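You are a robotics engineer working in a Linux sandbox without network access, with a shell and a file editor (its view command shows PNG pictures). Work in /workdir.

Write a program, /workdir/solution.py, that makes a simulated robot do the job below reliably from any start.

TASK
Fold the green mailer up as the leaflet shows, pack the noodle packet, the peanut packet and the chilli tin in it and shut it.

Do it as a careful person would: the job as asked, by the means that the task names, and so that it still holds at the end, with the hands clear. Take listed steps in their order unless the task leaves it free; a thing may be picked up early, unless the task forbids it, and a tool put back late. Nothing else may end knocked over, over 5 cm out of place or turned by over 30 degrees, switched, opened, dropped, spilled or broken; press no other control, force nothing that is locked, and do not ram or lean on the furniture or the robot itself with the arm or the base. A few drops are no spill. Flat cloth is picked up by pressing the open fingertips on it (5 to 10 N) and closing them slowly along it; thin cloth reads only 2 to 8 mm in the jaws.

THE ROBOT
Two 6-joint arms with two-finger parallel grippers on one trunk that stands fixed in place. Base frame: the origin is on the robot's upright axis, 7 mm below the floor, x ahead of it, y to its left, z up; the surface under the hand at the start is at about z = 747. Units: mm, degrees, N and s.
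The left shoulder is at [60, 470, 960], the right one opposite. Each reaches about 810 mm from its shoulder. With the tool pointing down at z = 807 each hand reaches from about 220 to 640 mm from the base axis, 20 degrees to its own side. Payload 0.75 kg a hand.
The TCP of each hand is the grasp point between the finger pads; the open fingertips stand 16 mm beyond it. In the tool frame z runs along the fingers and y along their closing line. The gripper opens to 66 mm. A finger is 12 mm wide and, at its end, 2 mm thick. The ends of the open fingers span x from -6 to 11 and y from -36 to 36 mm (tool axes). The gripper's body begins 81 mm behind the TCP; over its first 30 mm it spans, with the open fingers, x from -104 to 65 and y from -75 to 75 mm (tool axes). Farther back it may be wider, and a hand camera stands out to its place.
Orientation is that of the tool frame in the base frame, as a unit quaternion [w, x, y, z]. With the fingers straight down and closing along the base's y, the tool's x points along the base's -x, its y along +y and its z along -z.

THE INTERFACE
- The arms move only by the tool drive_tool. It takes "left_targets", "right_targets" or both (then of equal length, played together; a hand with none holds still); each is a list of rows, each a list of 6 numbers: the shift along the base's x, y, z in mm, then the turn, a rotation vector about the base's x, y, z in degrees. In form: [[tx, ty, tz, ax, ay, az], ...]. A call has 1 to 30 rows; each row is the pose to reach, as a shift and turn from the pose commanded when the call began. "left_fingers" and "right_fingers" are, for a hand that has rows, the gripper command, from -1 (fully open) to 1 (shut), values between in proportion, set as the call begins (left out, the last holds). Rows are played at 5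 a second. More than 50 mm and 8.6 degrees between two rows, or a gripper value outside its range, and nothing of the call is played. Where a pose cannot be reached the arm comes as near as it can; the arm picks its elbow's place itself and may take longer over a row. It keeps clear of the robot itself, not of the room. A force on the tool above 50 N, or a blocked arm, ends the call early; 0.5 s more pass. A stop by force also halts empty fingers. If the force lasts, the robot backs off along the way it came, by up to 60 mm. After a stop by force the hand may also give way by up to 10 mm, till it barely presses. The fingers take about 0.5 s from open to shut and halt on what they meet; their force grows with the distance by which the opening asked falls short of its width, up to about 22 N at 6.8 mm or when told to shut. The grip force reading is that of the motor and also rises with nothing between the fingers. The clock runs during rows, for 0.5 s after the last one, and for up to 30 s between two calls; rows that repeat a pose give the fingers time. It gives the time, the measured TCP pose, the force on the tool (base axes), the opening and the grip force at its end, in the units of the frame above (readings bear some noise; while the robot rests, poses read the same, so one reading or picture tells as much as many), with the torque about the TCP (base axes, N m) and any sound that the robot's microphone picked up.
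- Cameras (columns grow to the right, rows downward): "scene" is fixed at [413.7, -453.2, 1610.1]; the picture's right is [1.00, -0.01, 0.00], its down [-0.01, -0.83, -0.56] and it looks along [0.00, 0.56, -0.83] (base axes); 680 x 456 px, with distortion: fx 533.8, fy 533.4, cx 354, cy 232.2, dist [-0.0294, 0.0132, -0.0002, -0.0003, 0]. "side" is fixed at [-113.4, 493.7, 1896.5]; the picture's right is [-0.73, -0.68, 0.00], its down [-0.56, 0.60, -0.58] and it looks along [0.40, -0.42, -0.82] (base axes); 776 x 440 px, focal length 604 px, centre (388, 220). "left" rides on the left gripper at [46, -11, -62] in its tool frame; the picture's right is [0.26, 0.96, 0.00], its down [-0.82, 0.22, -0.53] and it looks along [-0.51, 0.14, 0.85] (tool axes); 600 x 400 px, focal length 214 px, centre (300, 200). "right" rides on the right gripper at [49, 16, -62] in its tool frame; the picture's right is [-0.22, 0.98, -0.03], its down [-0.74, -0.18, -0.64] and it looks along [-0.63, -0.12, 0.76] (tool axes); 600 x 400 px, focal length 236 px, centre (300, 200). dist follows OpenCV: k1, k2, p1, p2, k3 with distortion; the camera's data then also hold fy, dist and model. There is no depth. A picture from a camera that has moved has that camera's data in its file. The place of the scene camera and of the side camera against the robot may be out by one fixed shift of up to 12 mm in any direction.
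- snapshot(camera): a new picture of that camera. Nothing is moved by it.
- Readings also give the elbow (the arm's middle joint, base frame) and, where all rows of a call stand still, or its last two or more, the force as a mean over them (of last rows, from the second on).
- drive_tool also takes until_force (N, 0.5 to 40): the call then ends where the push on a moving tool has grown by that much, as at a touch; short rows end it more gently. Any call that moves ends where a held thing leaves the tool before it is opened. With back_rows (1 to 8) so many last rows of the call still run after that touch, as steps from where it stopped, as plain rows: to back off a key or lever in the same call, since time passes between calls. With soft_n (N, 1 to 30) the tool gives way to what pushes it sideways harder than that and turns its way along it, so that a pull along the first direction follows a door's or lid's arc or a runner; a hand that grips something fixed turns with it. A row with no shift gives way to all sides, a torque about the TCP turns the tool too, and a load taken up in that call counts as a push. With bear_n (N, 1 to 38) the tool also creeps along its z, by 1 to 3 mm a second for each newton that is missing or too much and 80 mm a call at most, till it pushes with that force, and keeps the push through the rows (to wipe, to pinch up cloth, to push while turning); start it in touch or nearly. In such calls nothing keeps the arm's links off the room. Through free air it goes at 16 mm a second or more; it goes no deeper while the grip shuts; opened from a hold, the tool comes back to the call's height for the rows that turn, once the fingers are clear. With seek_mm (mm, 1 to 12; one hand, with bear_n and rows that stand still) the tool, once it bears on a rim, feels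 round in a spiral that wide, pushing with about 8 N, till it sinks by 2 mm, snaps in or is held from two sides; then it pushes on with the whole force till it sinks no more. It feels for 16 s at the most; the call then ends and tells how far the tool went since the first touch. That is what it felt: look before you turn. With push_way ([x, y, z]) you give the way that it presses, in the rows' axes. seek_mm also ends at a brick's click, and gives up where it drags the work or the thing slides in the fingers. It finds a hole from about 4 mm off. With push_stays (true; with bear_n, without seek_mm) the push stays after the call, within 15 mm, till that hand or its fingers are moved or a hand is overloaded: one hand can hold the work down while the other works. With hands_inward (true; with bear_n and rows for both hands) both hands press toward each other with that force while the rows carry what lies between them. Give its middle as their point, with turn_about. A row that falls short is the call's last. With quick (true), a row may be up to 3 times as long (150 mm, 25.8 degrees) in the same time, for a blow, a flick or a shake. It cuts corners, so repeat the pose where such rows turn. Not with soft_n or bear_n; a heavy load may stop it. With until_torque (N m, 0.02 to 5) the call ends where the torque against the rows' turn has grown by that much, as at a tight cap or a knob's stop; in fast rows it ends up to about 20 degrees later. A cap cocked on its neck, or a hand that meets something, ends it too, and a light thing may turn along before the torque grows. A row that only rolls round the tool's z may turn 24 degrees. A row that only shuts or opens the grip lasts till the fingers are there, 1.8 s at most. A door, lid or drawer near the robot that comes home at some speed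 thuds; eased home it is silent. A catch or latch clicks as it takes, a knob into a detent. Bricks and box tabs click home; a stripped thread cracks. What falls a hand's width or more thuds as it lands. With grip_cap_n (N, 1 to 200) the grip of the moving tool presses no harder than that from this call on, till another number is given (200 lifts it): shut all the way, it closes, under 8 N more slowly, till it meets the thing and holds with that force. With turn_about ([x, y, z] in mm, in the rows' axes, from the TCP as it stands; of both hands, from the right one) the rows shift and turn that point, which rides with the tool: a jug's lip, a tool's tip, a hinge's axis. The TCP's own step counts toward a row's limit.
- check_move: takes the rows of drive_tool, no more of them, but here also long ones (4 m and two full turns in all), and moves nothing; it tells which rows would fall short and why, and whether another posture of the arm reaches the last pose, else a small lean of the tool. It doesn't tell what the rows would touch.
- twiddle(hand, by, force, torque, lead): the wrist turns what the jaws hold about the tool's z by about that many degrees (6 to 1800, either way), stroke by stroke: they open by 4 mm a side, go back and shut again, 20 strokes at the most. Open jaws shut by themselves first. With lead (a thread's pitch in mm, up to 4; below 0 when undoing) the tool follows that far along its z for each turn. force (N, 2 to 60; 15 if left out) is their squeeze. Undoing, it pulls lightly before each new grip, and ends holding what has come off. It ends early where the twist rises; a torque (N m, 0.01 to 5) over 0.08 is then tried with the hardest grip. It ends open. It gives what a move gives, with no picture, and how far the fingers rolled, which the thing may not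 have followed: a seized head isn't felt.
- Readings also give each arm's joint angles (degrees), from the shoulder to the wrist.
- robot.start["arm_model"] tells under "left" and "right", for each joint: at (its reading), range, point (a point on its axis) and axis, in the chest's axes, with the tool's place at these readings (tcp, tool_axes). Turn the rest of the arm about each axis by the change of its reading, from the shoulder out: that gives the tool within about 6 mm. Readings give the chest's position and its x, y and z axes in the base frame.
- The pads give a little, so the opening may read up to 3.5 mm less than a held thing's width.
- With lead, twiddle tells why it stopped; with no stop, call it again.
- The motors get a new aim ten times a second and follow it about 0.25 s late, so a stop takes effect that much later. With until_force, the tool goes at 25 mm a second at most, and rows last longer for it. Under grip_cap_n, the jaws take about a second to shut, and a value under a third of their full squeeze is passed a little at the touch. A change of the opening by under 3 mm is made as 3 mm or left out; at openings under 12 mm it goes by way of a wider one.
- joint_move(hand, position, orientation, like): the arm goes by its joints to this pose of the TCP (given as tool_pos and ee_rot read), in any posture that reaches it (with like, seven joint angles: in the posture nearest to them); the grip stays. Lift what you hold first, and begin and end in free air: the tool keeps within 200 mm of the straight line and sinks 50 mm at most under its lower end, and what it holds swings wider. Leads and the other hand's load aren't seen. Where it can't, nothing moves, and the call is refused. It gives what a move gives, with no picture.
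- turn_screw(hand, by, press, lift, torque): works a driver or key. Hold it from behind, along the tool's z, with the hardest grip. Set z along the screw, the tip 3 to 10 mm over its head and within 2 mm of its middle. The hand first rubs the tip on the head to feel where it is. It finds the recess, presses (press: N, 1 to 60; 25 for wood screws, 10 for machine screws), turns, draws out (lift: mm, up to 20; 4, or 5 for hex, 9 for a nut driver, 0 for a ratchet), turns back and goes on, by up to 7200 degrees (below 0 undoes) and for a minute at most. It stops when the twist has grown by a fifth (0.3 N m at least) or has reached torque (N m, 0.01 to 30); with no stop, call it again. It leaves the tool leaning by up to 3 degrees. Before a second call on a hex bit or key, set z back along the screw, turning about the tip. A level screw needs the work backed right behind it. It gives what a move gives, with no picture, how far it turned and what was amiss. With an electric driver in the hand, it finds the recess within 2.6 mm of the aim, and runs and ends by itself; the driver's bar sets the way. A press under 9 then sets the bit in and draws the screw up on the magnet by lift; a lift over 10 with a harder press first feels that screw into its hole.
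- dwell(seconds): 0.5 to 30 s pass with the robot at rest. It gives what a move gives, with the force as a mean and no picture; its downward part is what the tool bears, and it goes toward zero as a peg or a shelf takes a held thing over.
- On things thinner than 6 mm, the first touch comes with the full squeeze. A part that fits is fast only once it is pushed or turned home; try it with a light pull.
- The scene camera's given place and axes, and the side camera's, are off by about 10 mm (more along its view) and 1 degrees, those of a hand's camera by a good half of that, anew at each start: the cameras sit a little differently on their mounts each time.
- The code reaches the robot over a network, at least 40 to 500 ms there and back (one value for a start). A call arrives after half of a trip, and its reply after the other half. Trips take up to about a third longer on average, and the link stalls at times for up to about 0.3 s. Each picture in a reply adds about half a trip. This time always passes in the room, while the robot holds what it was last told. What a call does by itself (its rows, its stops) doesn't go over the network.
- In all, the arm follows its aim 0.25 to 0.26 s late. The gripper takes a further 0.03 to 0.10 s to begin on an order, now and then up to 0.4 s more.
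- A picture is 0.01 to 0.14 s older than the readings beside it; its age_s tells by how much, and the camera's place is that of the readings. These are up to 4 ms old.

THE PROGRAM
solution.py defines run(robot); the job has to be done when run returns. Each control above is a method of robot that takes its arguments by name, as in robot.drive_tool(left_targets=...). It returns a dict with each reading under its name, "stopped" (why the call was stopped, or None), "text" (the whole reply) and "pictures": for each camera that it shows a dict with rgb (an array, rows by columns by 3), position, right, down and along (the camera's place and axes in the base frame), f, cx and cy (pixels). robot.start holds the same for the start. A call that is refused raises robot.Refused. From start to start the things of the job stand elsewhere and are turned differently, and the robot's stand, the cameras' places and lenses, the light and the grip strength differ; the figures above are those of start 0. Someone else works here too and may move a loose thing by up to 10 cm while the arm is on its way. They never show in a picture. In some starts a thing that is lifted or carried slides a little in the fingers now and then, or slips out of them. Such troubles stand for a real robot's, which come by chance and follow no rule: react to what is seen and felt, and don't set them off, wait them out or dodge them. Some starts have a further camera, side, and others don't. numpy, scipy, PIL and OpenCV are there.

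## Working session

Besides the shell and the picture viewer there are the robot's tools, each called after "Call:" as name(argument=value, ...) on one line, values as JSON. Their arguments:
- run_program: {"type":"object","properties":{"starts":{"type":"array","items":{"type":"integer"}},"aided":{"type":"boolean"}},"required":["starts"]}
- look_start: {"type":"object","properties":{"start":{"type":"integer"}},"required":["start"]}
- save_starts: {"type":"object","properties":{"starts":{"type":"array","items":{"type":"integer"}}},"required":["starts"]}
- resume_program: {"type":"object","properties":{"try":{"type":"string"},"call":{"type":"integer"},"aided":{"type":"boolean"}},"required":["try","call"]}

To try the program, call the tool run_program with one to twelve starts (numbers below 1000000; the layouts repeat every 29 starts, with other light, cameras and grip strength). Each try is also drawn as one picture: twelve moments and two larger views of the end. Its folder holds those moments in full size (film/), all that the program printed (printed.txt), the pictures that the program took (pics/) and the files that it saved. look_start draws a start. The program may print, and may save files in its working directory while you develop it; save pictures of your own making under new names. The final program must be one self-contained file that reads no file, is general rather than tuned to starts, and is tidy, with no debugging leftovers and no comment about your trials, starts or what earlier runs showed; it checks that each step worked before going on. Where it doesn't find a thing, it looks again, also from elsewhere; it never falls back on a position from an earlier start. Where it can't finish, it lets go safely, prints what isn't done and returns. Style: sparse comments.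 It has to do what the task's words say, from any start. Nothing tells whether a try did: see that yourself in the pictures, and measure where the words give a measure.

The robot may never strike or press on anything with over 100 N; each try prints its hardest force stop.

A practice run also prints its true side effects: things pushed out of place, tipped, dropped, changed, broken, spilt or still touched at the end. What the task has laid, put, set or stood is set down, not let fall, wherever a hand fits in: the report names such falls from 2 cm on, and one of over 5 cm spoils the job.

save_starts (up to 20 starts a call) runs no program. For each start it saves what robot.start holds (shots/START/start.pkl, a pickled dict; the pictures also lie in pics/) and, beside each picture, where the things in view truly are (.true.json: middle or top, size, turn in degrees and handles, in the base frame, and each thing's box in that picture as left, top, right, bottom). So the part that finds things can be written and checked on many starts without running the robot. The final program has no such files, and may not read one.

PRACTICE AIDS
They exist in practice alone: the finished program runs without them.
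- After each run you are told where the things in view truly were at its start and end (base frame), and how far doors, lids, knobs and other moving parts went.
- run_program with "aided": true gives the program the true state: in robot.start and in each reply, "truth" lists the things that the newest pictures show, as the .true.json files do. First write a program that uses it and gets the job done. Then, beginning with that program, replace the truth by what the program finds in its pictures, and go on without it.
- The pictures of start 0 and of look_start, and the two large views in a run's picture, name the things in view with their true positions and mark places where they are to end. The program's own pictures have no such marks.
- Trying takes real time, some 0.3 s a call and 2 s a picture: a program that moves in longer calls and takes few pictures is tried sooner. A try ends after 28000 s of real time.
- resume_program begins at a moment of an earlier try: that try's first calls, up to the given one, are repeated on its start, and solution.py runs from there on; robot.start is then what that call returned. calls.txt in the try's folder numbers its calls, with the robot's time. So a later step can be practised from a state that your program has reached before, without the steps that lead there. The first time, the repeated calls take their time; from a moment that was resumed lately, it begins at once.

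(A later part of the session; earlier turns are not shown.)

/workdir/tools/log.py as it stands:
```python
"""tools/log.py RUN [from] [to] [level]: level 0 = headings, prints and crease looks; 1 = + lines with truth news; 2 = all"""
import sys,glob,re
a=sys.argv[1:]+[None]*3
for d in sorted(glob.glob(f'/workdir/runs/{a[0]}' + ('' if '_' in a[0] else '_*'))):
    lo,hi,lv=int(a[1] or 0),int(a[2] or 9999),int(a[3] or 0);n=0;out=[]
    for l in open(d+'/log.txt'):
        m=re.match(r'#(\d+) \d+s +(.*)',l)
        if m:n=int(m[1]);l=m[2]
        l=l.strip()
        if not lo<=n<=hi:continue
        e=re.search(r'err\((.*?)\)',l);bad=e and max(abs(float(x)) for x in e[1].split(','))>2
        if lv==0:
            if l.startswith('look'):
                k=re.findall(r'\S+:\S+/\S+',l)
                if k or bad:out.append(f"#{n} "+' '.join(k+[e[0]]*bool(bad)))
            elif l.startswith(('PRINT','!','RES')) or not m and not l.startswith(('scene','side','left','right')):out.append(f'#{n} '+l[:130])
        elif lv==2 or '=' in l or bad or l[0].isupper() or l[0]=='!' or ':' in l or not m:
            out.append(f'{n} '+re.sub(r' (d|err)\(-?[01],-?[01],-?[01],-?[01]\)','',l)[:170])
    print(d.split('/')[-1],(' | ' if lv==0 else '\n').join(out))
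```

Call:
resume_program(try="110_start12", call=324, aided=true)

```text
start 12: the program ran to its end; ended at 492 s after 17 calls; force stops 0; side effects: kit box left inner is still touched; picture: runs/112_start12/film.png
truly, at the start (base frame, mm): green mailer middle [331.0, -129.0, 747.0], turned -90.0 degrees; noodle packet middle [297.0, 224.0, 764.0], turned 72.0 degrees; green mailer inside top [335.0, -129.0, 749.0], turned -90.0 degrees; peanut packet middle [385.0, 182.0, 763.0], turned -5.0 degrees; chilli tin middle [452.0, 210.0, 763.0], turned -78.0 degrees; green mailer front wall middle [243.0, -129.0, 747.0], turned to 0.0 degrees (shut 90.0, open 0.0); green mailer back wall middle [419.0, -128.0, 747.0], turned to -0.0 degrees (shut 90.0, open 0.0); small goods board middle [379.0, 206.0, 750.0], turned -99.0 degrees; green mailer left outer wall middle [330.0, -4.0, 747.0], turned to -0.0 degrees (shut 90.0, open 0.0); green mailer left front ear middle [244.0, -14.0, 747.0], turned to -0.0 degrees (shut 90.0, open 0.0); green mailer left back ear middle [417.0, -13.0, 747.0], turned to 0.0 degrees (shut 90.0, open 0.0); green mailer left wall top middle [330.0, 31.0, 747.0], turned to 0.0 degrees (shut 90.0, open 0.0); green mailer right outer wall middle [331.0, -254.0, 747.0], turned to -0.0 degrees (shut 90.0, open 0.0); green mailer right front ear middle [245.0, -244.0, 747.0], turned to -0.0 degrees (shut 90.0, open 0.0); green mailer right back ear middle [418.0, -243.0, 747.0], turned to 0.0 degrees (shut 90.0, open 0.0); green mailer left inner wall middle [330.0, 66.0, 747.0], turned to 0.0 degrees (shut 90.0, open 0.0)
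truly, at the end (base frame, mm): green mailer middle [413.0, -68.0, 747.0], turned -101.0 degrees; noodle packet middle [297.0, 224.0, 764.0], turned 72.0 degrees; green mailer inside top [417.0, -69.0, 749.0], turned -101.0 degrees; peanut packet middle [385.0, 182.0, 763.0], turned -5.0 degrees; chilli tin middle [452.0, 210.0, 763.0], turned -78.0 degrees; green mailer left inner wall middle [431.0, 23.0, 812.0], turned to 82.5 degrees (shut 90.0, open 0.0); green mailer left wall top middle [437.0, 54.0, 806.0], turned to 32.5 degrees (shut 90.0, open 0.0); green mailer left front ear middle [395.0, 28.0, 781.0], turned to 88.1 degrees (shut 90.0, open 0.0); green mailer left outer wall middle [434.0, 39.0, 775.0], turned to 60.4 degrees (shut 90.0, open 0.0); green mailer left back ear middle [467.0, 16.0, 781.0], turned to 82.5 degrees (shut 90.0, open 0.0); green mailer right back ear middle [431.0, -171.0, 781.0], turned to 74.0 degrees (shut 90.0, open 0.0); green mailer right lid wing middle [464.0, -185.0, 865.0], turned to 6.5 degrees (shut 90.0, open 0.0); green mailer right front ear middle [354.0, -161.0, 781.0], turned to 59.1 degrees (shut 90.0, open 0.0); green mailer left lid wing middle [507.0, 20.0, 864.0], turned to -1.1 degrees (shut 90.0, open 0.0); green mailer lid middle [486.0, -83.0, 864.0], turned to -0.1 degrees (shut 90.0, open 0.0); green mailer front wall middle [353.0, -56.0, 778.0], turned to 80.5 degrees (shut 90.0, open 0.0)
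truly, parts that move: green mailer front wall turns from 90 (shut) to 0 (open) degrees: 0 at the start, 0 to 84.1 on the way, 80.5 at the end; green mailer back wall turns from 90 (shut) to 0 (open) degrees: -0 at the start, -0 to 81.7 on the way, 80.7 at the end; green mailer left outer wall turns from 90 (shut) to 0 (open) degrees: -0 at the start, -0 to 90.1 on the way, 60.4 at the end; green mailer left front ear turns from 90 (shut) to 0 (open) degrees: -0 at the start, -0 to 89.6 on the way, 88.1 at the end; green mailer left back ear turns from 90 (shut) to 0 (open) degrees: 0 at the start, 0 to 89.6 on the way, 82.5 at the end; green mailer left wall top turns from 90 (shut) to 0 (open) degrees: 0 at the start, 0 to 71.6 on the way, 32.5 at the end; green mailer right outer wall turns from 90 (shut) to 0 (open) degrees: -0 at the start, -0 to -0 on the way, -0 at the end; green mailer right front ear turns from 90 (shut) to 0 (open) degrees: -0 at the start, -0 to 59.1 on the way, 59.1 at the end
marks 0:0 1:48 2:97 3:150 4:209 5:324 6:341 sim 492 real 36
```

```bash
cd /workdir && python3 tools/log.py 112 255 999 2
```

```text
112_start12 324 STEP 5 locking the left side
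325 l(-1,87,31) e(2,-3,4) L(0,0,-3) w24 M=415,-61,747,-12,0 Linner=88
325 RES 24 83.9 85.6 88.5 71.6 88.3
330 PEEK front:84 back:86 Ltop:72 Rtop:0
330 RES 24 83.9 85.6 88.5 71.6 88.2
331 l(-1,88,87) e(0,1,-1) L(-4,3,2) w24 M=413,-68,747,-11,0 back=82 Louter=59 Lfe=81 Lbe=82 Ltop=53 Linner=60
331 RES up 83.9 81.7 58.6 53.0 59.9
332 l(-4,90,86) e(-1,0,1) L(-1,1,1) w0 Louter=55 Lfe=79
334 look (417,-68,748,-11) d(-3,-4,0,1)
334 RES over 83.9 81.3 55.0 53.0 59.9
335 l(-2,90,70) e(1,0,3) L(-1,0,-2) w0
335 RES on 83.9 81.3 55.0 53.0 59.9
336 l(-1,89,69) e(2,0,3) L(-1,1,-9) w0 Ltop=47 Linner=66
336 RES 8 83.9 81.1 55.8 47.2 66.4
337 l(-1,89,69) e(2,0,3) L(-2,1,-14) w0 Ltop=43 Linner=71
337 RES 14 83.9 81.1 56.4 43.2 70.8
338 l(-1,88,68) e(2,-1,2) L(-4,3,-19) w0 Louter=57 Lfe=82 Ltop=40 Linner=74
338 RES 20 83.9 80.9 57.3 39.9 74.4
339 l(-1,86,67) e(2,-4,1) L(-9,8,-21) w0 Louter=60 Lfe=87 Ltop=38 Linner=77
339 RES 26 83.9 80.7 59.7 37.5 76.9
340 l(-1,86,67) e(2,-4,1) L(-9,8,-27) w0 front=80 Ltop=34 Linner=80
340 RES 32 80.0 80.7 60.1 34.4 80.3
341 l(-1,86,67) e(2,-4,1) L(-9,8,-32) w0 Linner=82
341 RES 38 80.5 80.7 60.4 32.5 82.5
341 PRINT marks 0:0 1:48 2:97 3:150 4:209 5:324 6:341 sim 492 real 36
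```

```bash
cd /workdir && ls && wc -l src/*.py && cat src/1_arms.py
```

```text
dev
mk
pics
runs
shots
solution.py
src
start0
tools
view
  317 src/1_arms.py
  138 src/2_model.py
  223 src/3_sight.py
  263 src/4_moves.py
  238 src/5_cell.py
  312 src/6_job.py
 1491 total
"""Folds the green mailer, packs the three goods in it and shuts it.

Units are mm, degrees and N. The mailer's frame has its origin in the middle of the base panel,
u toward the lid and v to the left. A hand's pose is that of its shut fingertips.
"""
import re
from collections import namedtuple
from itertools import product

import cv2
import numpy as np
from scipy.spatial import cKDTree
from scipy.spatial.distance import cdist
from scipy.spatial.transform import Rotation

X, Y, Z = np.eye(3)
U, V = X, Y
SIGN = {"left": 1, "right": -1}
OTHER = {"left": "right", "right": "left"}
Pose = namedtuple("Pose", "p R push", defaults=(np.zeros(6),))


class Stuck(Exception):
    """A step cannot go on."""


def sin(deg):
    return np.sin(np.radians(deg))


def cos(deg):
    return np.cos(np.radians(deg))


def atan2(y, x):
    return np.degrees(np.arctan2(y, x))


def norm(v):
    return np.linalg.norm(v, axis=-1)


def unit(v):
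    return v / (norm(v)[..., None] + 1e-12)


def rot(axis, deg):
    x, y, z = axis
    K = np.array([[0, -z, y], [z, 0, -x], [-y, x, 0]], float)
    a = np.radians(deg)[..., None, None]
    return np.eye(3) + np.sin(a) * K + (1 - np.cos(a)) * (K @ K)


def turned(R, v):
    return (R @ np.asarray(v)[..., None])[..., 0]


def expm(deg):
    return rot(unit(deg), norm(deg))


def logm(R):
    return Rotation.from_matrix(R).as_rotvec(degrees=True)


def ori(azimuth, tilt, roll):
    """Fingers tilted from straight down toward an azimuth; at roll 0 they close on a level line."""
    return rot(Z, azimuth) @ rot(Y, -tilt) @ rot(Z, roll) @ np.diag([-1.0, 1, -1])


def touch(point, R, finger=0, force=(0, 0, 0)):
    """The pose in which the fingertip that is `finger` mm along the closing line pushes on a point."""
    lever = R[:, 1] * finger
    return Pose(np.asarray(point, float) - lever, R, np.r_[force, np.cross(lever, force)])


def between(a, b, step, turn):
    w = logm(b.R @ a.R.T)
    n = int(max(1, np.ceil(norm(b.p - a.p) / step), np.ceil(norm(w) / turn)))
    return [Pose(a.p + (b.p - a.p) * k, expm(w * k) @ a.R, a.push + (b.push - a.push) * k)
            for k in np.arange(1, n + 1) / n]


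# ---------------------------------------------------------------- arms

JOINTS = [0, 1, 3, 4, 5, 6]
TIP = np.array([3.5, 0.0, 15.5])
STIFFNESS = np.radians([70e3, 175e3, 240e3, 60e3, 135e3, 14e3])
FRICTION = np.array([0.26, 0.66, 0.42, 0.2, 0.15, 0.35])
SAG = np.array([[0, 3.6, 0, 0, 0, 0], [0, 1.45, 1.8, 0, 0, 0], [0, 0.9, 0.9, 2.6, 1.9, 0], [0, 0, 0, 0, 0, -1.8]])

# Balls (x, y, z, radius) about the TCP that cover a finger and the rest of the hand.
FINGER = np.array([(3.5, 1, 11, 5), (3.5, 2, 1, 8), (-2, 5, -12, 9), (9, 5, -12, 9), (-7, 8, -28, 11),
                   (14, 8, -28, 11), (-12, 10, -46, 13), (19, 10, -46, 13), (-12, 10, -65, 13), (19, 10, -65, 13)])
PALM = np.array([(x, y, -88, 19) for x in (-9, 22) for y in range(-60, 61, 30)]
                + [(-92, 0, -108, 24), (-92, 0, -130, 24), (-70, 0, -108, 24), (-50, 0, -128, 26)]
                + [(0, 0, z, 38) for z in (-130, -165, -200)])


class Chain:
    """The kinematics of one arm; every method takes arrays of postures or poses too."""

    def __init__(self, start, side):
        model = start["arm_model"][side]
        origin = np.array(start["chest position"])
        self.at = np.array(model["at"])[JOINTS]
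        self.low, self.high = np.array(model["range"])[JOINTS].T
        self.points = np.array(model["point"])[JOINTS] + origin
        self.axes = unit(np.array(model["axis"])[JOINTS])
        self.tcp = np.array(model["tcp"]) + origin
        self.R = Rotation.from_matrix(np.array(model["tool_axes"]).T).as_matrix()
        tcp, self.level, points, axes = self.fk(np.array([0, 0, 90.0, 0, 0, 0]))
        self.shoulder = points[1]
        self.upper, self.fore = points[2] - points[1], points[4] - points[2]
        self.length = norm(self.upper) + norm(self.fore)
        self.hand = (tcp - points[4]) @ self.level
        self.signs = np.sign(axes[range(6), [2, 1, 1, 0, 1, 0]])

    def fk(self, q):
        """The TCP's place and axes, and a point on each joint's axis and its direction."""
        R, t = np.broadcast_to(np.eye(3), q.shape[:-1] + (3, 3)), np.zeros(3)
        points, axes = [], []
        for j, (point, axis) in enumerate(zip(self.points, self.axes)):
            points.append(R @ point + t)
            axes.append(R @ axis)
            R = R @ rot(axis, q[..., j] - self.at[j])
            t = points[-1] - R @ point
        return R @ self.tcp + t, R @ self.R, np.stack(points, -2), np.stack(axes, -2)

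    def ik(self, p, R):
        """Both postures of the wrist, along the first axis."""
        w = p - R @ self.hand - self.shoulder
        a, b, c = norm(self.upper), norm(self.fore), norm(w)
        yaw, rise = atan2(w[..., 1], w[..., 0]), np.arcsin(w[..., 2] / c)
        upper = rise + np.arccos(np.clip((a * a + c * c - b * b) / (2 * a * c), -1, 1))
        fore = rise - np.arccos(np.clip((b * b + c * c - a * a) / (2 * b * c), -1, 1))
        lift = atan2(self.upper[2], self.upper[0]) - np.degrees(upper)
        pitch = atan2(self.fore[2], self.fore[0]) - np.degrees(fore)
        M = np.swapaxes(rot(Z, yaw) @ rot(Y, pitch), -1, -2) @ R @ self.level.T
        bend = np.degrees(np.arccos(np.clip(M[..., 0, 0], -1, 1)))
        return self.signs * np.array([
            np.stack([yaw, lift, 90 + pitch - lift, atan2(s * M[..., 1, 0], -s * M[..., 2, 0]), s * bend,
                      atan2(s * M[..., 0, 1], s * M[..., 0, 2])], -1) for s in (1, -1)])


class Arm:
    """One arm with its joint offsets, sag, friction and give."""

    def __init__(self, start, side):
        self.side = side
        self.chain = Chain(start, side)
        self.offset = np.zeros(6)
        self.carried = np.zeros((0, 4))
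        self.read(start)
        self.rest()
        p, R = self.chain.fk(self.q)[:2]
        self.lens = (np.array(start["pictures"][side]["position"]) - p) @ R

    def read(self, reply):
        rounded = np.array(reply[self.side + "_joint angles"])[JOINTS]
        p, _, points, axes = self.chain.fk(rounded)
        J = np.radians(np.cross(axes, p - points)).T
        self.q = rounded + J.T @ np.linalg.solve(J @ J.T + np.eye(3), reply[self.side + "_tool_pos"] - p)
        self.width = reply[self.side + "_width"]

    def rest(self):
        self.q_aim, self.q_cmd = self.q, self.q - self.sag(self.q)
        self.lead, self.push = np.zeros(6), np.zeros(6)

    def sag(self, q):
        p, R, points, axes = self.chain.fk(q)
        links = [points[2] - points[1], points[4] - points[2], p - points[4], 100 * R[:, 0]]
        return np.sum(np.cross(links, -1e-3 * Z) @ axes.T * SAG, 0)

    def give(self, q, push):
        p, R, points, axes = self.chain.fk(q)
        return (np.cross(axes, p + R @ TIP - points) @ push[:3] + axes @ push[3:]) / STIFFNESS

    def load(self):
        """The force with which the hand pushes, from how far its joints trail their aims."""
        p, R, points, axes = self.chain.fk(self.q)
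        lever = np.cross(axes, p + R @ TIP - points) / (STIFFNESS * FRICTION)[:, None]
        trail = self.q_aim + self.give(self.q_aim, self.push) - self.q
        return np.linalg.lstsq(lever, trail / FRICTION, rcond=None)[0]

    def tip_at(self, q):
        p, R = self.chain.fk(q + self.offset)[:2]
        return Pose(p + R @ TIP, R)

    def pose(self):
        return self.tip_at(self.q)

    def aim(self):
        return self.tip_at(self.q_aim)._replace(push=self.push)

    def postures(self, p, R):
        return self.chain.ik(p - R @ TIP, R) - self.offset

    def ease(self, p, R):
        """For each posture of the wrist, the joint path through the poses and its room to the joints' limits."""
        q = np.unwrap(self.postures(p, R), period=360, axis=-2)
        room = np.minimum(q - self.chain.low, self.chain.high - q).min(-2)
        rolls = np.maximum(room[..., [3, 5]].min(-1), (12 - 1.5 * np.abs(q[..., 4]).min(-1)).clip(-10))
        reach = self.chain.length - norm(p - R @ (TIP + self.chain.hand) - self.chain.shoulder).max(-1)
        return q, np.minimum(np.minimum(rolls, reach / 2), room[..., [0, 1, 2, 4]].min(-1))

    def solve(self, pose, near):
        """The posture for a pose; at gimbal lock or a joint's limit the hand's direction gives way a little."""
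        q, stiff, rest = near, np.full(6, 0.05), near
        for _ in range(6):
            p, R, points, axes = self.chain.fk(q + self.offset)
            tip, inside = p + R @ TIP, q.clip(self.chain.low + 1.5, self.chain.high - 1.5)
            stiff, rest = np.where(q == inside, stiff, 30), np.where(q == inside, rest, inside)
            J = np.vstack([np.radians(np.cross(axes, tip - points)).T, axes.T, np.diag(stiff)])
            error = np.r_[pose.p - tip, logm(pose.R @ R.T), stiff * (rest - q)]
            q = q + np.linalg.lstsq(J, error, rcond=None)[0].clip(-15, 15)
        if norm(error[:6]) > 9:
            raise Stuck(f"the {self.side} hand does not reach {np.round(pose.p)}")
        return q

    def follow(self, poses):
        """The joint path through the poses that goes on from the present posture."""
        path = [(self.q_aim, self.push)]
        for pose in poses:
            path.append((self.solve(pose, path[-1][0]), pose.push))
        return path[1:]

    def commands(self, path):
        """Motor aims that lead each joint by its friction and hold it up against its sag."""
        out, lead = [], self.lead
        at = self.q_aim + self.give(self.q_aim, self.push) if self.push.any() else self.q
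        for q, push in path:
            free = q + self.give(q, push)
            moves = np.abs(free - at) > 0.04
            lead, at = np.where(moves, np.sign(free - at), lead), np.where(moves, free, at)
            out.append((q, free - self.sag(q) + lead * FRICTION, lead, push))
        return out

    def balls(self, q, width=None):
        """Middles and radii of balls that cover the fingers, the hand, its load and the arm."""
        p, R, points, _ = self.chain.fk(q + self.offset)
        finger = FINGER + [0, (self.width if width is None else width) / 2, 0, 0]
        hand = np.vstack([finger, finger * [1, -1, 1, 1], PALM, [*self.lens - 8 * Z, 25], self.carried])
        shares = np.linspace(0, 0.84, 6)[:, None]
        links = [points[..., [a], :] * (1 - shares) + points[..., [b], :] * shares for a, b in ((2, 4), (2, 1))]
        middles = [p[..., None, :] + hand[:, :3] @ np.swapaxes(R, -1, -2), links[0], links[1][..., 1:4, :]]
        return np.concatenate(middles, -2), np.r_[hand[:, 3], np.full(9, 48.0)]


class Body:
    """Drives both arms along joint paths."""

    def __init__(self, robot):
        self.robot = robot
        self.arms = {side: Arm(robot.start, side) for side in SIGN}
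        self.clicks = 0

    def take(self, reply):
        self.clicks += str(reply.get("heard")).count("click")
        for arm in self.arms.values():
            arm.read(reply)
        return reply

    def swing(self, side, q, push=np.zeros(6)):
        """Goes to a posture on a straight line in joint space."""
        arm = self.arms[side]
        state = arm.commands([(q, push)])[0]
        p, R = arm.chain.fk(state[1])[:2]
        try:
            reply = self.take(self.robot.joint_move(
                hand=side, position=p.tolist(), like=np.insert(state[1], 2, 0).tolist(),
                orientation=np.roll(Rotation.from_matrix(R).as_quat(), 1).tolist()))
        except self.robot.Refused as refusal:
            raise Stuck(f"the {side} arm refused a move: {refusal}") from None
        if reply["stopped"]:
            arm.rest()
            raise Stuck(f"the {side} arm met something")
        arm.q_aim, arm.q_cmd, arm.lead, arm.push = state

    def commanded(self, side, q=None):
        arm = self.arms[side]
        return Pose(*arm.chain.fk(arm.q_cmd if q is None else q)[:2])

    def rows(self, paths):
        count = max(map(len, paths.values()))
        plans = {s: self.arms[s].commands(path + path[-1:] * (count - len(path))) for s, path in paths.items()}
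        rows, last = [], {s: self.commanded(s) for s in plans}
        for i in range(count):
            poses = {s: self.commanded(s, plans[s][i][1]) for s in plans}
            parts = {s: between(last[s], poses[s], 48, 8.4) for s in plans}
            for k in range(max(map(len, parts.values()))):
                rows.append({s: (part[min(k, len(part) - 1)], plans[s][i]) for s, part in parts.items()})
            last = poses
        return rows

    def play(self, paths, widths=None, cap=None):
        """Plays joint paths, a row a point; the jaws go to `widths` with at most the force `cap`."""
        rows = self.rows(paths)
        args = {s + "_fingers": float(np.clip(1 - w / 33, -1, 1)) for s, w in (widths or {}).items()}
        if args:
            args["grip_cap_n"] = cap or 200
        while rows:
            for s in paths:
                start = self.commanded(s)
                args[s + "_targets"] = [np.r_[row[s][0].p - start.p, logm(row[s][0].R @ start.R.T)].tolist()
                                        for row in rows[:30]]
            reply = self.take(self.robot.drive_tool(**args))
            stopped = reply["stopped"] or "".join(reply[key] for key in reply if "out of reach" in key)
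            played = int(re.findall(r"\d+|$", stopped)[0] or 1) if stopped else 30
            for s, (_, state) in rows[:played][-1].items():
                arm = self.arms[s]
                arm.q_aim, arm.q_cmd, arm.lead, arm.push = state
                if stopped:
                    arm.rest()
            if stopped and "left the tool" not in stopped:
                raise Stuck(stopped)
            rows, args = rows[played:] or (rows[-1:] if stopped else []), {}
```

```bash
cd /workdir && cat src/2_model.py src/4_moves.py
```

```text
# ---------------------------------------------------------------- the mailer and the room

CARD = 3.2
HALF_U, HALF_V, WALL, LID = 56.5, 93.3, 63.0, 109.2
PLATFORM_X, PLATFORM_Z = 183, 839
LEAFLET_LEAN = 28
TABLE, BOARD, CLUTTER = 741, 8.5, 30
Panel = namedtuple("Panel", "parent pivot way outline")


def dieline():
    """Each panel with a point on its crease, the way it lies from there and its outline on the flat blank."""
    def across(half):
        return half + [(u, -v) for u, v in half[::-1]]

    panels = {
        "base": (None, 0, U, across([(-56.5, 93.3), (56.5, 93.3)])),
        "front": ("base", 56.5, -U, across([(-56.5, 90.5), (-119.4, 90.5), (-119.4, 11), (-111.6, 8), (-108.6, 2)])),
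        "back": ("base", 56.5, U, across([(56.5, 90.5), (119.5, 90.5)])),
        "lid": ("back", 119.5, U, across([(119.5, 83), (229.7, 83)])),
        "tuck": ("lid", 228.7, U, across([(228.7, 77.4), (266, 77.4), (276.5, 74.2), (283, 67.7), (286.3, 58)])),
    }
    ear = [(59.5, 90), (58, 138), (61, 142.1), (101.3, 142.4), (115.9, 117), (117.4, 90)]
    wing = [(122, 82), (124, 93), (132.2, 106.8), (146.6, 121.3), (168.3, 136.1), (203.8, 136.1), (223, 82)]
    for side, s in SIGN.items():
        for name, parent, crease, outline in (
                ("outer", "base", 93.3, [(-58, 93.3), (-58, 157), (58, 157), (58, 93.3)]),
                ("top", side + " outer", 156.3, [(-53.6, 156.3), (-53.6, 163.2), (53.6, 163.2), (53.6, 156.3)]),
                ("inner", side + " top", 163.2, [(-53.6, 163.2), (-50.7, 224.6), (50.7, 224.6), (53.6, 163.2)]),
                ("front ear", "front", 90, [(-u, v) for u, v in ear]),
                ("back ear", "back", 90, ear),
                ("wing", "lid", 82, wing)):
            panels[f"{side} {name}"] = (parent, crease, s * V, [(u, s * v) for u, v in outline])
    return {name: Panel(parent, crease * way, way, np.c_[outline, np.zeros(len(outline))])
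            for name, (parent, crease, way, outline) in panels.items()}


PANELS = dieline()
STATE = ["x", "y", "z", "yaw"] + list(PANELS)[1:]


def lineage(name):
    return [name] + lineage(PANELS[name].parent) if name else STATE[:4]


def edge_samples():
    """Points along the panels' edges: the panel's number, the place, the edge's direction and its outward normal."""
    rows = []
    for i, panel in enumerate(PANELS.values()):
        ends = np.roll(panel.outline, -1, 0)
        up = unit(np.cross(panel.outline, ends).sum(0))
        for a, b in zip(panel.outline, ends):
            n = max(1, int(norm(b - a) / 5))
            rows += [np.r_[i, a + (b - a) * (k + 0.5) / n, unit(b - a), np.cross(unit(b - a), up)] for k in range(n)]
    rows = np.array(rows)
    return rows[:, 0].astype(int), rows[:, 1:4], rows[:, 4:7], rows[:, 7:]


def face_samples():
    rows = []
    for i, panel in enumerate(PANELS.values()):
        outline = panel.outline[:, :2].astype(np.float32)
        grid = product(*(np.arange(a + 5, b, 10.0) for a, b in zip(outline.min(0), outline.max(0))))
        rows += [(i, u, v, 0) for u, v in grid if cv2.pointPolygonTest(outline, (float(u), float(v)), False) > 0]
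    rows = np.array(rows)
    return np.r_[rows[:, 0].astype(int), EDGE_PANEL[::2]], np.r_[rows[:, 1:], EDGE_POINT[::2]]


EDGE_PANEL, EDGE_POINT, EDGE_ALONG, EDGE_OUT = edge_samples()
FACE_PANEL, FACE_POINT = face_samples()
MOVED_BY = np.array([[key in lineage(name) for key in STATE] for name in PANELS])


def twist(axis, point):
    """The motion of one degree about a line."""
    return np.radians(np.concatenate([axis, np.cross(point, axis)], -1))


def slide(way):
    return np.concatenate([0 * way, way], -1)


class Mailer:
    """Where the mailer is and how far each crease is folded."""

    def __init__(self, state):
        self.state = np.r_[state, np.zeros(len(STATE) - len(state))]

    def __getitem__(self, key):
        return self.state[STATE.index(key)]

    def __setitem__(self, key, value):
        self.state[STATE.index(key)] = value

    def fold(self, side, angles):
        for name, angle in angles.items():
            self[f"{side} {name}"] = angle

    def local(self):
        return Mailer(np.r_[0, 0, 0, 0, self.state[4:]])

    def to_base(self, pose):
        R = rot(Z, self["yaw"])
        return Pose(pose.p @ R.T + self.state[:3], R @ pose.R, np.r_[R @ pose.push[:3], R @ pose.push[3:]])

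    def from_base(self, pose):
        R = rot(Z, -self["yaw"])
        return Pose(R @ (pose.p - self.state[:3]), R @ pose.R, np.r_[R @ pose.push[:3], R @ pose.push[3:]])

    def frames(self):
        """For each panel the turn and shift that take the flat blank to the base frame."""
        frames = {"base": (rot(Z, self["yaw"]), self.state[:3])}
        for name, angle in zip(STATE[4:], self.state[4:]):
            parent, pivot, way, _ = PANELS[name]
            R, t = frames[parent]
            folded = R @ rot((way[1], -way[0], 0), angle)
            frames[name] = (folded, t + (R - folded) @ pivot)
        return [np.array(part) for part in zip(*frames.values())]

    def twists(self):
        """How each entry of the state moves the panels that hang on it."""
        R, t = self.frames()
        pivots, ways = (np.array([panel[k] for panel in PANELS.values()]) for k in (1, 2))
        creases = twist(turned(R, np.cross(ways, Z)), turned(R, pivots) + t)
        return np.vstack([slide(np.eye(3)), twist(Z, self.state[:3]), creases[1:]])

    def cloud(self):
        R, t = self.frames()
        return turned(R[FACE_PANEL], FACE_POINT) + t[FACE_PANEL]


class Block(namedtuple("Block", "middle R half")):
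    def distance(self, points):
        out = np.abs((points - self.middle) @ self.R) - self.half
        return norm(np.maximum(out, 0)) + np.minimum(out.max(-1), 0)


PLATFORM = Block(np.array([PLATFORM_X - 300, 0, PLATFORM_Z - 30]), np.eye(3), np.array([300, 700, 30]))
# ---------------------------------------------------------------- hand movements, in the mailer's frame

# Poses, the jaws' opening and force limit, the longest step, and the opening below which the card has slipped off.
Move = namedtuple("Move", "poses width cap step least", defaults=(None, None, 30, 0))


def crease_moment(angle, rest=0):
    return 5.07 * np.clip(angle - rest, 0, 0.38 * angle + 9)


def press_down(u, v, R, width, z=5.5):
    return [Move([touch((u, v, z + up), R) for up in (25, 12, 3, 3, 0)], width)]


def pinch_wall(side):
    s = SIGN[side]
    R = rot(V, -44) @ ori(-90 * s, 0, 90 * s)
    return [Move([touch((-35, 100 * s, 105), R), touch((-35, 90 * s, 85), R), touch((2, 90 * s, 45), R)], 30),
            Move([touch((2, 90 * s, 45), R)] * 4, 0)]


def free_edge(name, u, v, roll):
    """Poses with the outer fingertip against the cut edge of a panel, by the panel's angle."""
    _, pivot, way, _ = PANELS[name]

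    def edge(angle, inward=0, down=0, out=2, up=0, tilt=7):
        point = pivot + rot(np.cross(way, Z), angle) @ ((u, v, 0) - pivot) + out * way + up * Z
        return touch(point, ori(atan2(-way[1], -way[0]), tilt, roll), 33 * np.sign(roll), -inward * way - down * Z)
    return edge


def prise(edge, force, lift):
    """Sets a fingertip on the table, closes it softly against the edge and lifts that by friction."""
    return [
        Move([edge(0, out=4, up=up) for up in (40, 15, 8, 2.5)] + [edge(0, 0, down, 4) for down in (1, 3)], 66),
        Move([edge(0, 3, down) for down in (3, 2, 1, 1, 3, 6, 13, 22, 22, 22, 22, 22, 13, 5, 3, 2, 1)]
             + [edge(angle, 3) for angle in (0, 1, 2, 3, 3)], 22, 2),
        Move([edge(3, out=4)] * 3 + [edge(0, 0, down, 4) for down in (0, 1, 3)], 66),
        Move([edge(0, 3, down) for down in (3, 2, 1, 1, 3, 6, 6)], 22, 2, least=30),
        Move([edge(0, force + 1, down) for down in (4, 3, 2, 1)]
             + [edge(angle, force + 1) for angle in (0, 1, 2, 4)] + lift, 22, force, least=26)]


def fork(angle, r, v, rest=None, force=(0, 0, 0), up=0):
    """The lower finger lies under the lid or the back wall, r from the wall's crease."""
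    wall = rot(-V, angle)
    point = HALF_U * U + wall @ [r, v, up - np.interp(angle, (0, 8, 85, 150), (0.3, 8, 4, 7))]
    R = ori(*(np.interp(angle, (10, 85, 115, 150), k) for k in ((82, 95, 97, 99), (60, 68, 68, 61), (-90, -15, 12, 20))))
    if rest is not None:
        force = wall[:, 2] * (crease_moment(angle, rest) / r + max(0, angle - 135) / 2)
    return touch(point, R, -33, force)


def fork_lid(now, top):
    """Swings lid and back wall up; while they lie flat, the way under them leads through a prised-up wing."""
    def on_arc(angle, rest):
        return fork(angle, np.interp(angle, (0, 90, 135), (90, 80, 57)), min(angle / 12 - 76, -66), rest)

    if now < 12:
        now, edge = 0, free_edge("right wing", 187, -136.1, -90)
        entry = prise(edge, 2, [edge(a, 3, up=min(0.6 * a, 12)) for a in (*range(6, 34, 3), 33, 33, 33)]) + [
            Move([edge(28, up=6), edge(14, out=12, up=3)], 66),
            Move([fork(0, 100, -150, up=8), fork(0, 100, -146, force=(0, 0, -2))], step=12),
            Move([fork(0, 95, -120, force=(0, 0, -2)), fork(0, 90, -76, force=(0, 2, -1))], step=5)]
    else:
        entry = [Move([fork(now - 4, 86, -170), fork(now - 4, 86, -73)], 66, step=20)]
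    rest = 0.6 * (top - 16)
    return entry + [
        Move([on_arc(a, now) for a in [*np.arange(now + 6, top - 14, 6.5), *np.repeat((top - 12, top - 5, top), 5)]]),
        Move([on_arc(a, rest) for a in np.linspace(top - 8, rest - 5, 9)] + [fork(rest - 5, 82, -170)])]


def raise_front():
    edge = free_edge("front", -119.4, 30, 90)

    def rim(angle):
        R = ori(0, np.interp(angle, (36, 60, 78), (17.4, 19, 16)), 90)
        depth = np.interp(angle, (36, 50, 60, 70), (0, 4, 10, 17))
        return touch(rot(V, angle) @ [-WALL, 30, -1.6] - HALF_U * U + depth * R[:, 2], R, 31, 5 * U)

    def face(angle, share=1.0, up=0):
        wall, R = rot(V, angle), ori(0, np.interp(angle, (75, 140), (16, 24)), 90)
        return touch(wall @ [-45, 30, -2] - HALF_U * U + up * Z, R, 17, wall[:, 2] * share * crease_moment(angle) / 45)

    lift = [edge(a, 5, tilt=7 + 0.4 * max(0, a - 10)) for a in (6, 8, 10, 12, 15, 18, 21, 24, 28, 32, 36)]
    return prise(edge, 4, lift) + [
        Move([rim(a) for a in np.linspace(40, 64, 6)]),
        Move([face(a) for a in [*np.linspace(74, 134, 10)] + [141] * 12], 34),
        Move([face(a, a / 70 - 1) for a in np.linspace(134, 70, 8)] + [face(66, 0, 50)])]


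def fold_ear(side, end, wall, top):
    """Sweeps an ear inward; `end` is 1 at the back wall and -1 at the front wall."""
    s = SIGN[side]

    def ear(angle):
        inward, lean = 38 * sin(angle) - 5 * cos(angle), wall + np.interp(angle, (20, 110), (0, 6))
        azimuth, roll = (np.interp(angle, (30, 100), k) for k in (((92, 68), (-8, 0)) if end > 0 else ((94, 90), (8, 12))))
        return touch((end * (HALF_U + 14 * cos(lean) - inward * sin(lean)), s * (90 + 38 * cos(angle) + 5 * sin(angle)),
                      max(9, 14 * sin(lean) + inward * cos(lean))), ori(-s * azimuth, 47, s * roll))

    def beside(pose):
        return touch((pose.p[0], 165 * s, pose.p[2] + 10), pose.R)

    first = ear(-30)
    near = beside(first) if end > 0 else touch((first.p[0] - 14, first.p[1], 80), first.R)
    return [Move([near, first], 0, step=22),
            Move([ear(a) for a in [*range(-18, top, 10)] + [top] * 12]),
            Move([ear(a) for a in range(top - 15, 40, -15)] + [beside(ear(45))])]


def nip_ear(side, end):
    """Pinches an ear flat against its wall, so that it comes to rest square."""
    def jaws(v, inward):
        R = rot(V, 4 * end)
        return touch(end * HALF_U * U + R @ [-end * inward, SIGN[side] * v, 33], R @ ori(-90 * SIGN[side], 60, 0))
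    return [Move([jaws(150, 10), jaws(68, 10)], 40, step=15),
            Move([jaws(68, k) for k in (8, 6, 4, 2, 2, 2, 2, 2, 2, 2)], 0, 12),
            Move([jaws(68, 6), jaws(68, 12), jaws(150, 12)], 44)]


def draw_ears():
    """Closes the jaws on top of both right ears, which pulls the front and back walls upright."""
    def jaws(z, down=0, v=-82):
        return touch((0, v, z), ori(90, 64, 0), 0, -down * Z)
    return [Move([jaws(85, v=-130), jaws(75), jaws(66), jaws(64, 2), jaws(64, 5)], 66)] + [
        Move([jaws(z, down)] * 3, width) for width, z, down in ((54, 62, 6), (42, 59, 7), (31, 55, 8), (22, 51, 10), (14, 49, 10))]


def side_hand(side, tilt, lean):
    return rot(V, -lean) @ ori(-90 * SIGN[side], tilt, 90 * SIGN[side])


def raise_side(side):
    s = SIGN[side]
    edge = free_edge(side + " outer", 0, 224.6 * s, 90 * s)

    def under(angle, r, tilt, lean):
        return touch((0, s * (HALF_V + r * cos(angle)), r * sin(angle)), side_hand(side, tilt, lean), 23 * s)

    up = [(34, 111, 25, 0), (45, 107, 38, 0), (60, 106, 40, 0), (75, 106, 40, 5), (90, 106, 40, 10)]
    down = [(85, 110, 40, 10), (65, 116, 35, 10), (45, 120, 30, 10), (35, 145, 25, 10)]
    return prise(edge, 3, [edge(a, 4, tilt=7 + 0.6 * max(0, a - 6)) for a in (5, *range(6, 25, 2))]) + [
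        Move([under(*k) for k in up + [(100, 106, 40, 10)] * 6], 46, step=12),
        Move([under(*k) for k in down], step=20)]


def inner_wall(outer, bend, r, out):
    """(v, z) of a point outside the inner wall, which is bent by `bend` against the outer one."""
    return sum(length * np.array([cos(a), sin(a)]) for length, a in (
        (HALF_V, 0), (WALL, outer), (6.9, outer + bend / 2), (r, outer + bend), (out, outer + bend - 90)))


def roll_over(side, bends, lean, r=42, down=0):
    """One finger backs the outer wall while the other leads the inner wall round."""
    poses = []
    for bend in bends + bends[-1:] * 2:
        v, z = inner_wall(90, bend, r, 1.6)
        width, tilt = min(66, np.hypot(94.9 - v, z + r - WALL)), min(52, atan2(z + r - WALL, 94.9 - v))
        poses.append(touch((0, SIGN[side] * v, z), side_hand(side, tilt, lean), -SIGN[side] * width / 2, -down * Z))
    return Move(poses, width, step=12)


def begin_roll(side):
    def behind(width, *stages):
        return Move([touch(np.r_[0, inner_wall(outer, bend, r, 2.5) * [SIGN[side], 1]], side_hand(side, tilt, 15),
                           -SIGN[side] * width / 2) for outer, bend, r, tilt in stages], width, step=15)
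    return [behind(30, (30, 0, 85, 25), (20, 0, 70, 50), (25, 8, 42, 50), (55, 10, 42, 52)),
            behind(66, (65, 12, 42, 52), (80, 16, 42, 52), (90, 25, 42, 52)),
            roll_over(side, [45, 65, 80], 15)]


def astride(side, down, tilt=0, lean=0):
    return touch((-3, 90.5 * SIGN[side], 27), side_hand(side, tilt - 2, 24 + lean), 0, -down * Z)


def finish_roll(side):
    return [roll_over(side, [100], 20), roll_over(side, [115], 26),
            *[roll_over(side, [bend], 27, 41, 2) for bend in (135, 150, 163)], Move([astride(side, 2)] * 5, 0)]


def seat_tabs(side):
    """Presses the pinched wall down, then rocks it both ways."""
    return [Move([astride(side, down) for down in (6, 12, 18, 24, 24, 24)]),
            Move([astride(side, 24, tilt) for tilt in (4, 4, -4, -4, 0)]),
            Move([astride(side, 24, 0, lean) for lean in (6, 6, -2, -2, 0)]),
            Move([astride(side, down) for down in (30, 30, 30, 20, 10, 10)])]


def nip_wing(side):
    """Sweeps a wing of the upright lid inward and pinches it flat against the lid."""
    s = SIGN[side]

    def jaws(v, inward, z=129, azimuth=0):
        return touch((HALF_U + 2.2 - inward, s * v, z), ori(-s * (90 + azimuth), 75, 0))

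    def wing(angle):
        inward = 41 * sin(angle) - 5 * cos(angle) + np.interp(angle, (0, 30, 60, 95), (0, 12, 10, 0))
        return jaws(82 + 41 * cos(angle) + 5 * sin(angle), inward, 122, np.interp(angle, (0, 50), (12, 0)))

    return [Move([jaws(165, -25, 122, 12)] * 2 + [wing(a) for a in (-25, *range(-10, 121, 10), 125, 125, 125)], 0, step=15),
            Move([wing(100), wing(70), jaws(130, 34), jaws(130, 10)], step=15),
            Move([jaws(130, 10)] * 2 + [jaws(55, 10)], 40, step=12),
            Move([jaws(55, k) for k in (8, 6, 4, 2, 2, 2, 2, 2, 2, 2)], 0),
            Move([jaws(55, 6), jaws(55, 12), jaws(140, 12)], 44)]


def on_tuck(lid, tuck, point):
    """A point given from the tuck's crease (outward, left, toward its end), and the tuck's axes."""
    R = rot(-V, lid + tuck)
    return [HALF_U, 0, WALL] + rot(-V, lid) @ Z * LID + R @ point, R


def fold_tuck(now, top):
    def jaws(angle, v=-52, d=40):
        point, R = on_tuck(min(4, angle / 10) - 1, angle, [0, v, d])
        return touch(point, R @ ori(90, 72, -180))
    rest = 0.61 * (top - 15)
    return [Move([jaws(now, -130, 45), jaws(now)], 40), Move([jaws(now)] * 3, 0),
            Move([jaws(a) for a in [*np.arange(now, top, 7)] + [top] * 4 + [*np.arange(top - 7, rest, -7)]]),
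            Move([jaws(rest), jaws(rest), jaws(rest, -150, 60)], 30)]


def shut_lid(tuck):
    """The front finger holds the tuck bent in while the rear one swings the lid down."""
    def front(lid, angle, gap=0, width=58):
        return touch(on_tuck(lid, angle, [1.6 + gap, 0, 39])[0], rot(V, 16) @ ori(90, 18, 0), width / 2)

    def rear(lid, tilt=None, down=0):
        R = rot(-V, lid - 28 if tilt is None else tilt) @ ori(90, np.interp(lid, (12, 50), (18, 0)), 0)
        return touch([HALF_U, 0, WALL] + rot(-V, lid) @ [1.6, 0, 75], R, -21, -down * Z)

    return [Move([front(0, tuck, 35), front(0, tuck, 15)], 58),
            Move([front(*k) for k in ((0, tuck), (5, 76), (10, 92), (12, 105), (12, 114))], step=10),
            Move([front(12, 115, width=42)] * 3, 42),
            Move([rear(a) for a in (20, 30, 40, 50, 58, 68)], step=10),
            Move([rear(70, 25), rear(76, 10), rear(84, 0)], step=8),
            Move([rear(90, 0, down) for down in (0, 4, 8, 12, 12, 12)], step=6),
            Move([rear(84, -15), touch((-50, 0, 160), ori(90, 0, 0))], step=15)]


HOLD_BASE = press_down(-19, 66, ori(-79, 38, 0), 60)
HOLD_ASIDE = press_down(-20, 146, ori(-86, 40, 0), 62)
HOLD_OUTER = press_down(18, 114, ori(-86, 40, 0), 40)
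HOLD_INSIDE = [Move([touch((-10, -42, 90), ori(60, 14, 120))], 32)] + press_down(-8, -42, ori(60, 14, 120), 32)


class Fold(namedtuple("Fold", "name side moves grip expected least")):
    """A crease, the hand and moves that fold it, the other hand's hold, and the angles it should and must keep."""

    def tasks(self, mailer):
        return [(self.side, self.moves(mailer))] + [(OTHER[self.side], self.grip)] * bool(self.grip)


WALLS = [Fold("back", "right", lambda m: fork_lid(m["back"], 90), HOLD_BASE, 44, 34),
         Fold("back", "right", lambda m: fork_lid(m["back"], 150), HOLD_ASIDE, 78, 70),
         Fold("front", "right", lambda m: raise_front(), HOLD_OUTER, 78, 66)]
EARS = [Fold(f"{side} {wall} ear", side, lambda m, s=side, w=wall, e=end: fold_ear(s, e, m[w], 140), grip, 72, 45)
        for side, grip in (("right", HOLD_OUTER), ("left", HOLD_INSIDE)) for wall, end in (("back", 1), ("front", -1))]
SIDES = {side: Fold(side + " outer", side, lambda m, s=side: raise_side(s), grip, 48, 25)
         for side, grip in (("left", HOLD_INSIDE), ("right", None))}
WINGS = {side: Fold(side + " wing", side, lambda m, s=side: nip_wing(s), None, 90, 65) for side in SIGN}
TUCK = Fold("tuck", "right", lambda m: fold_tuck(m["tuck"], 116), None, 59, 40)
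```

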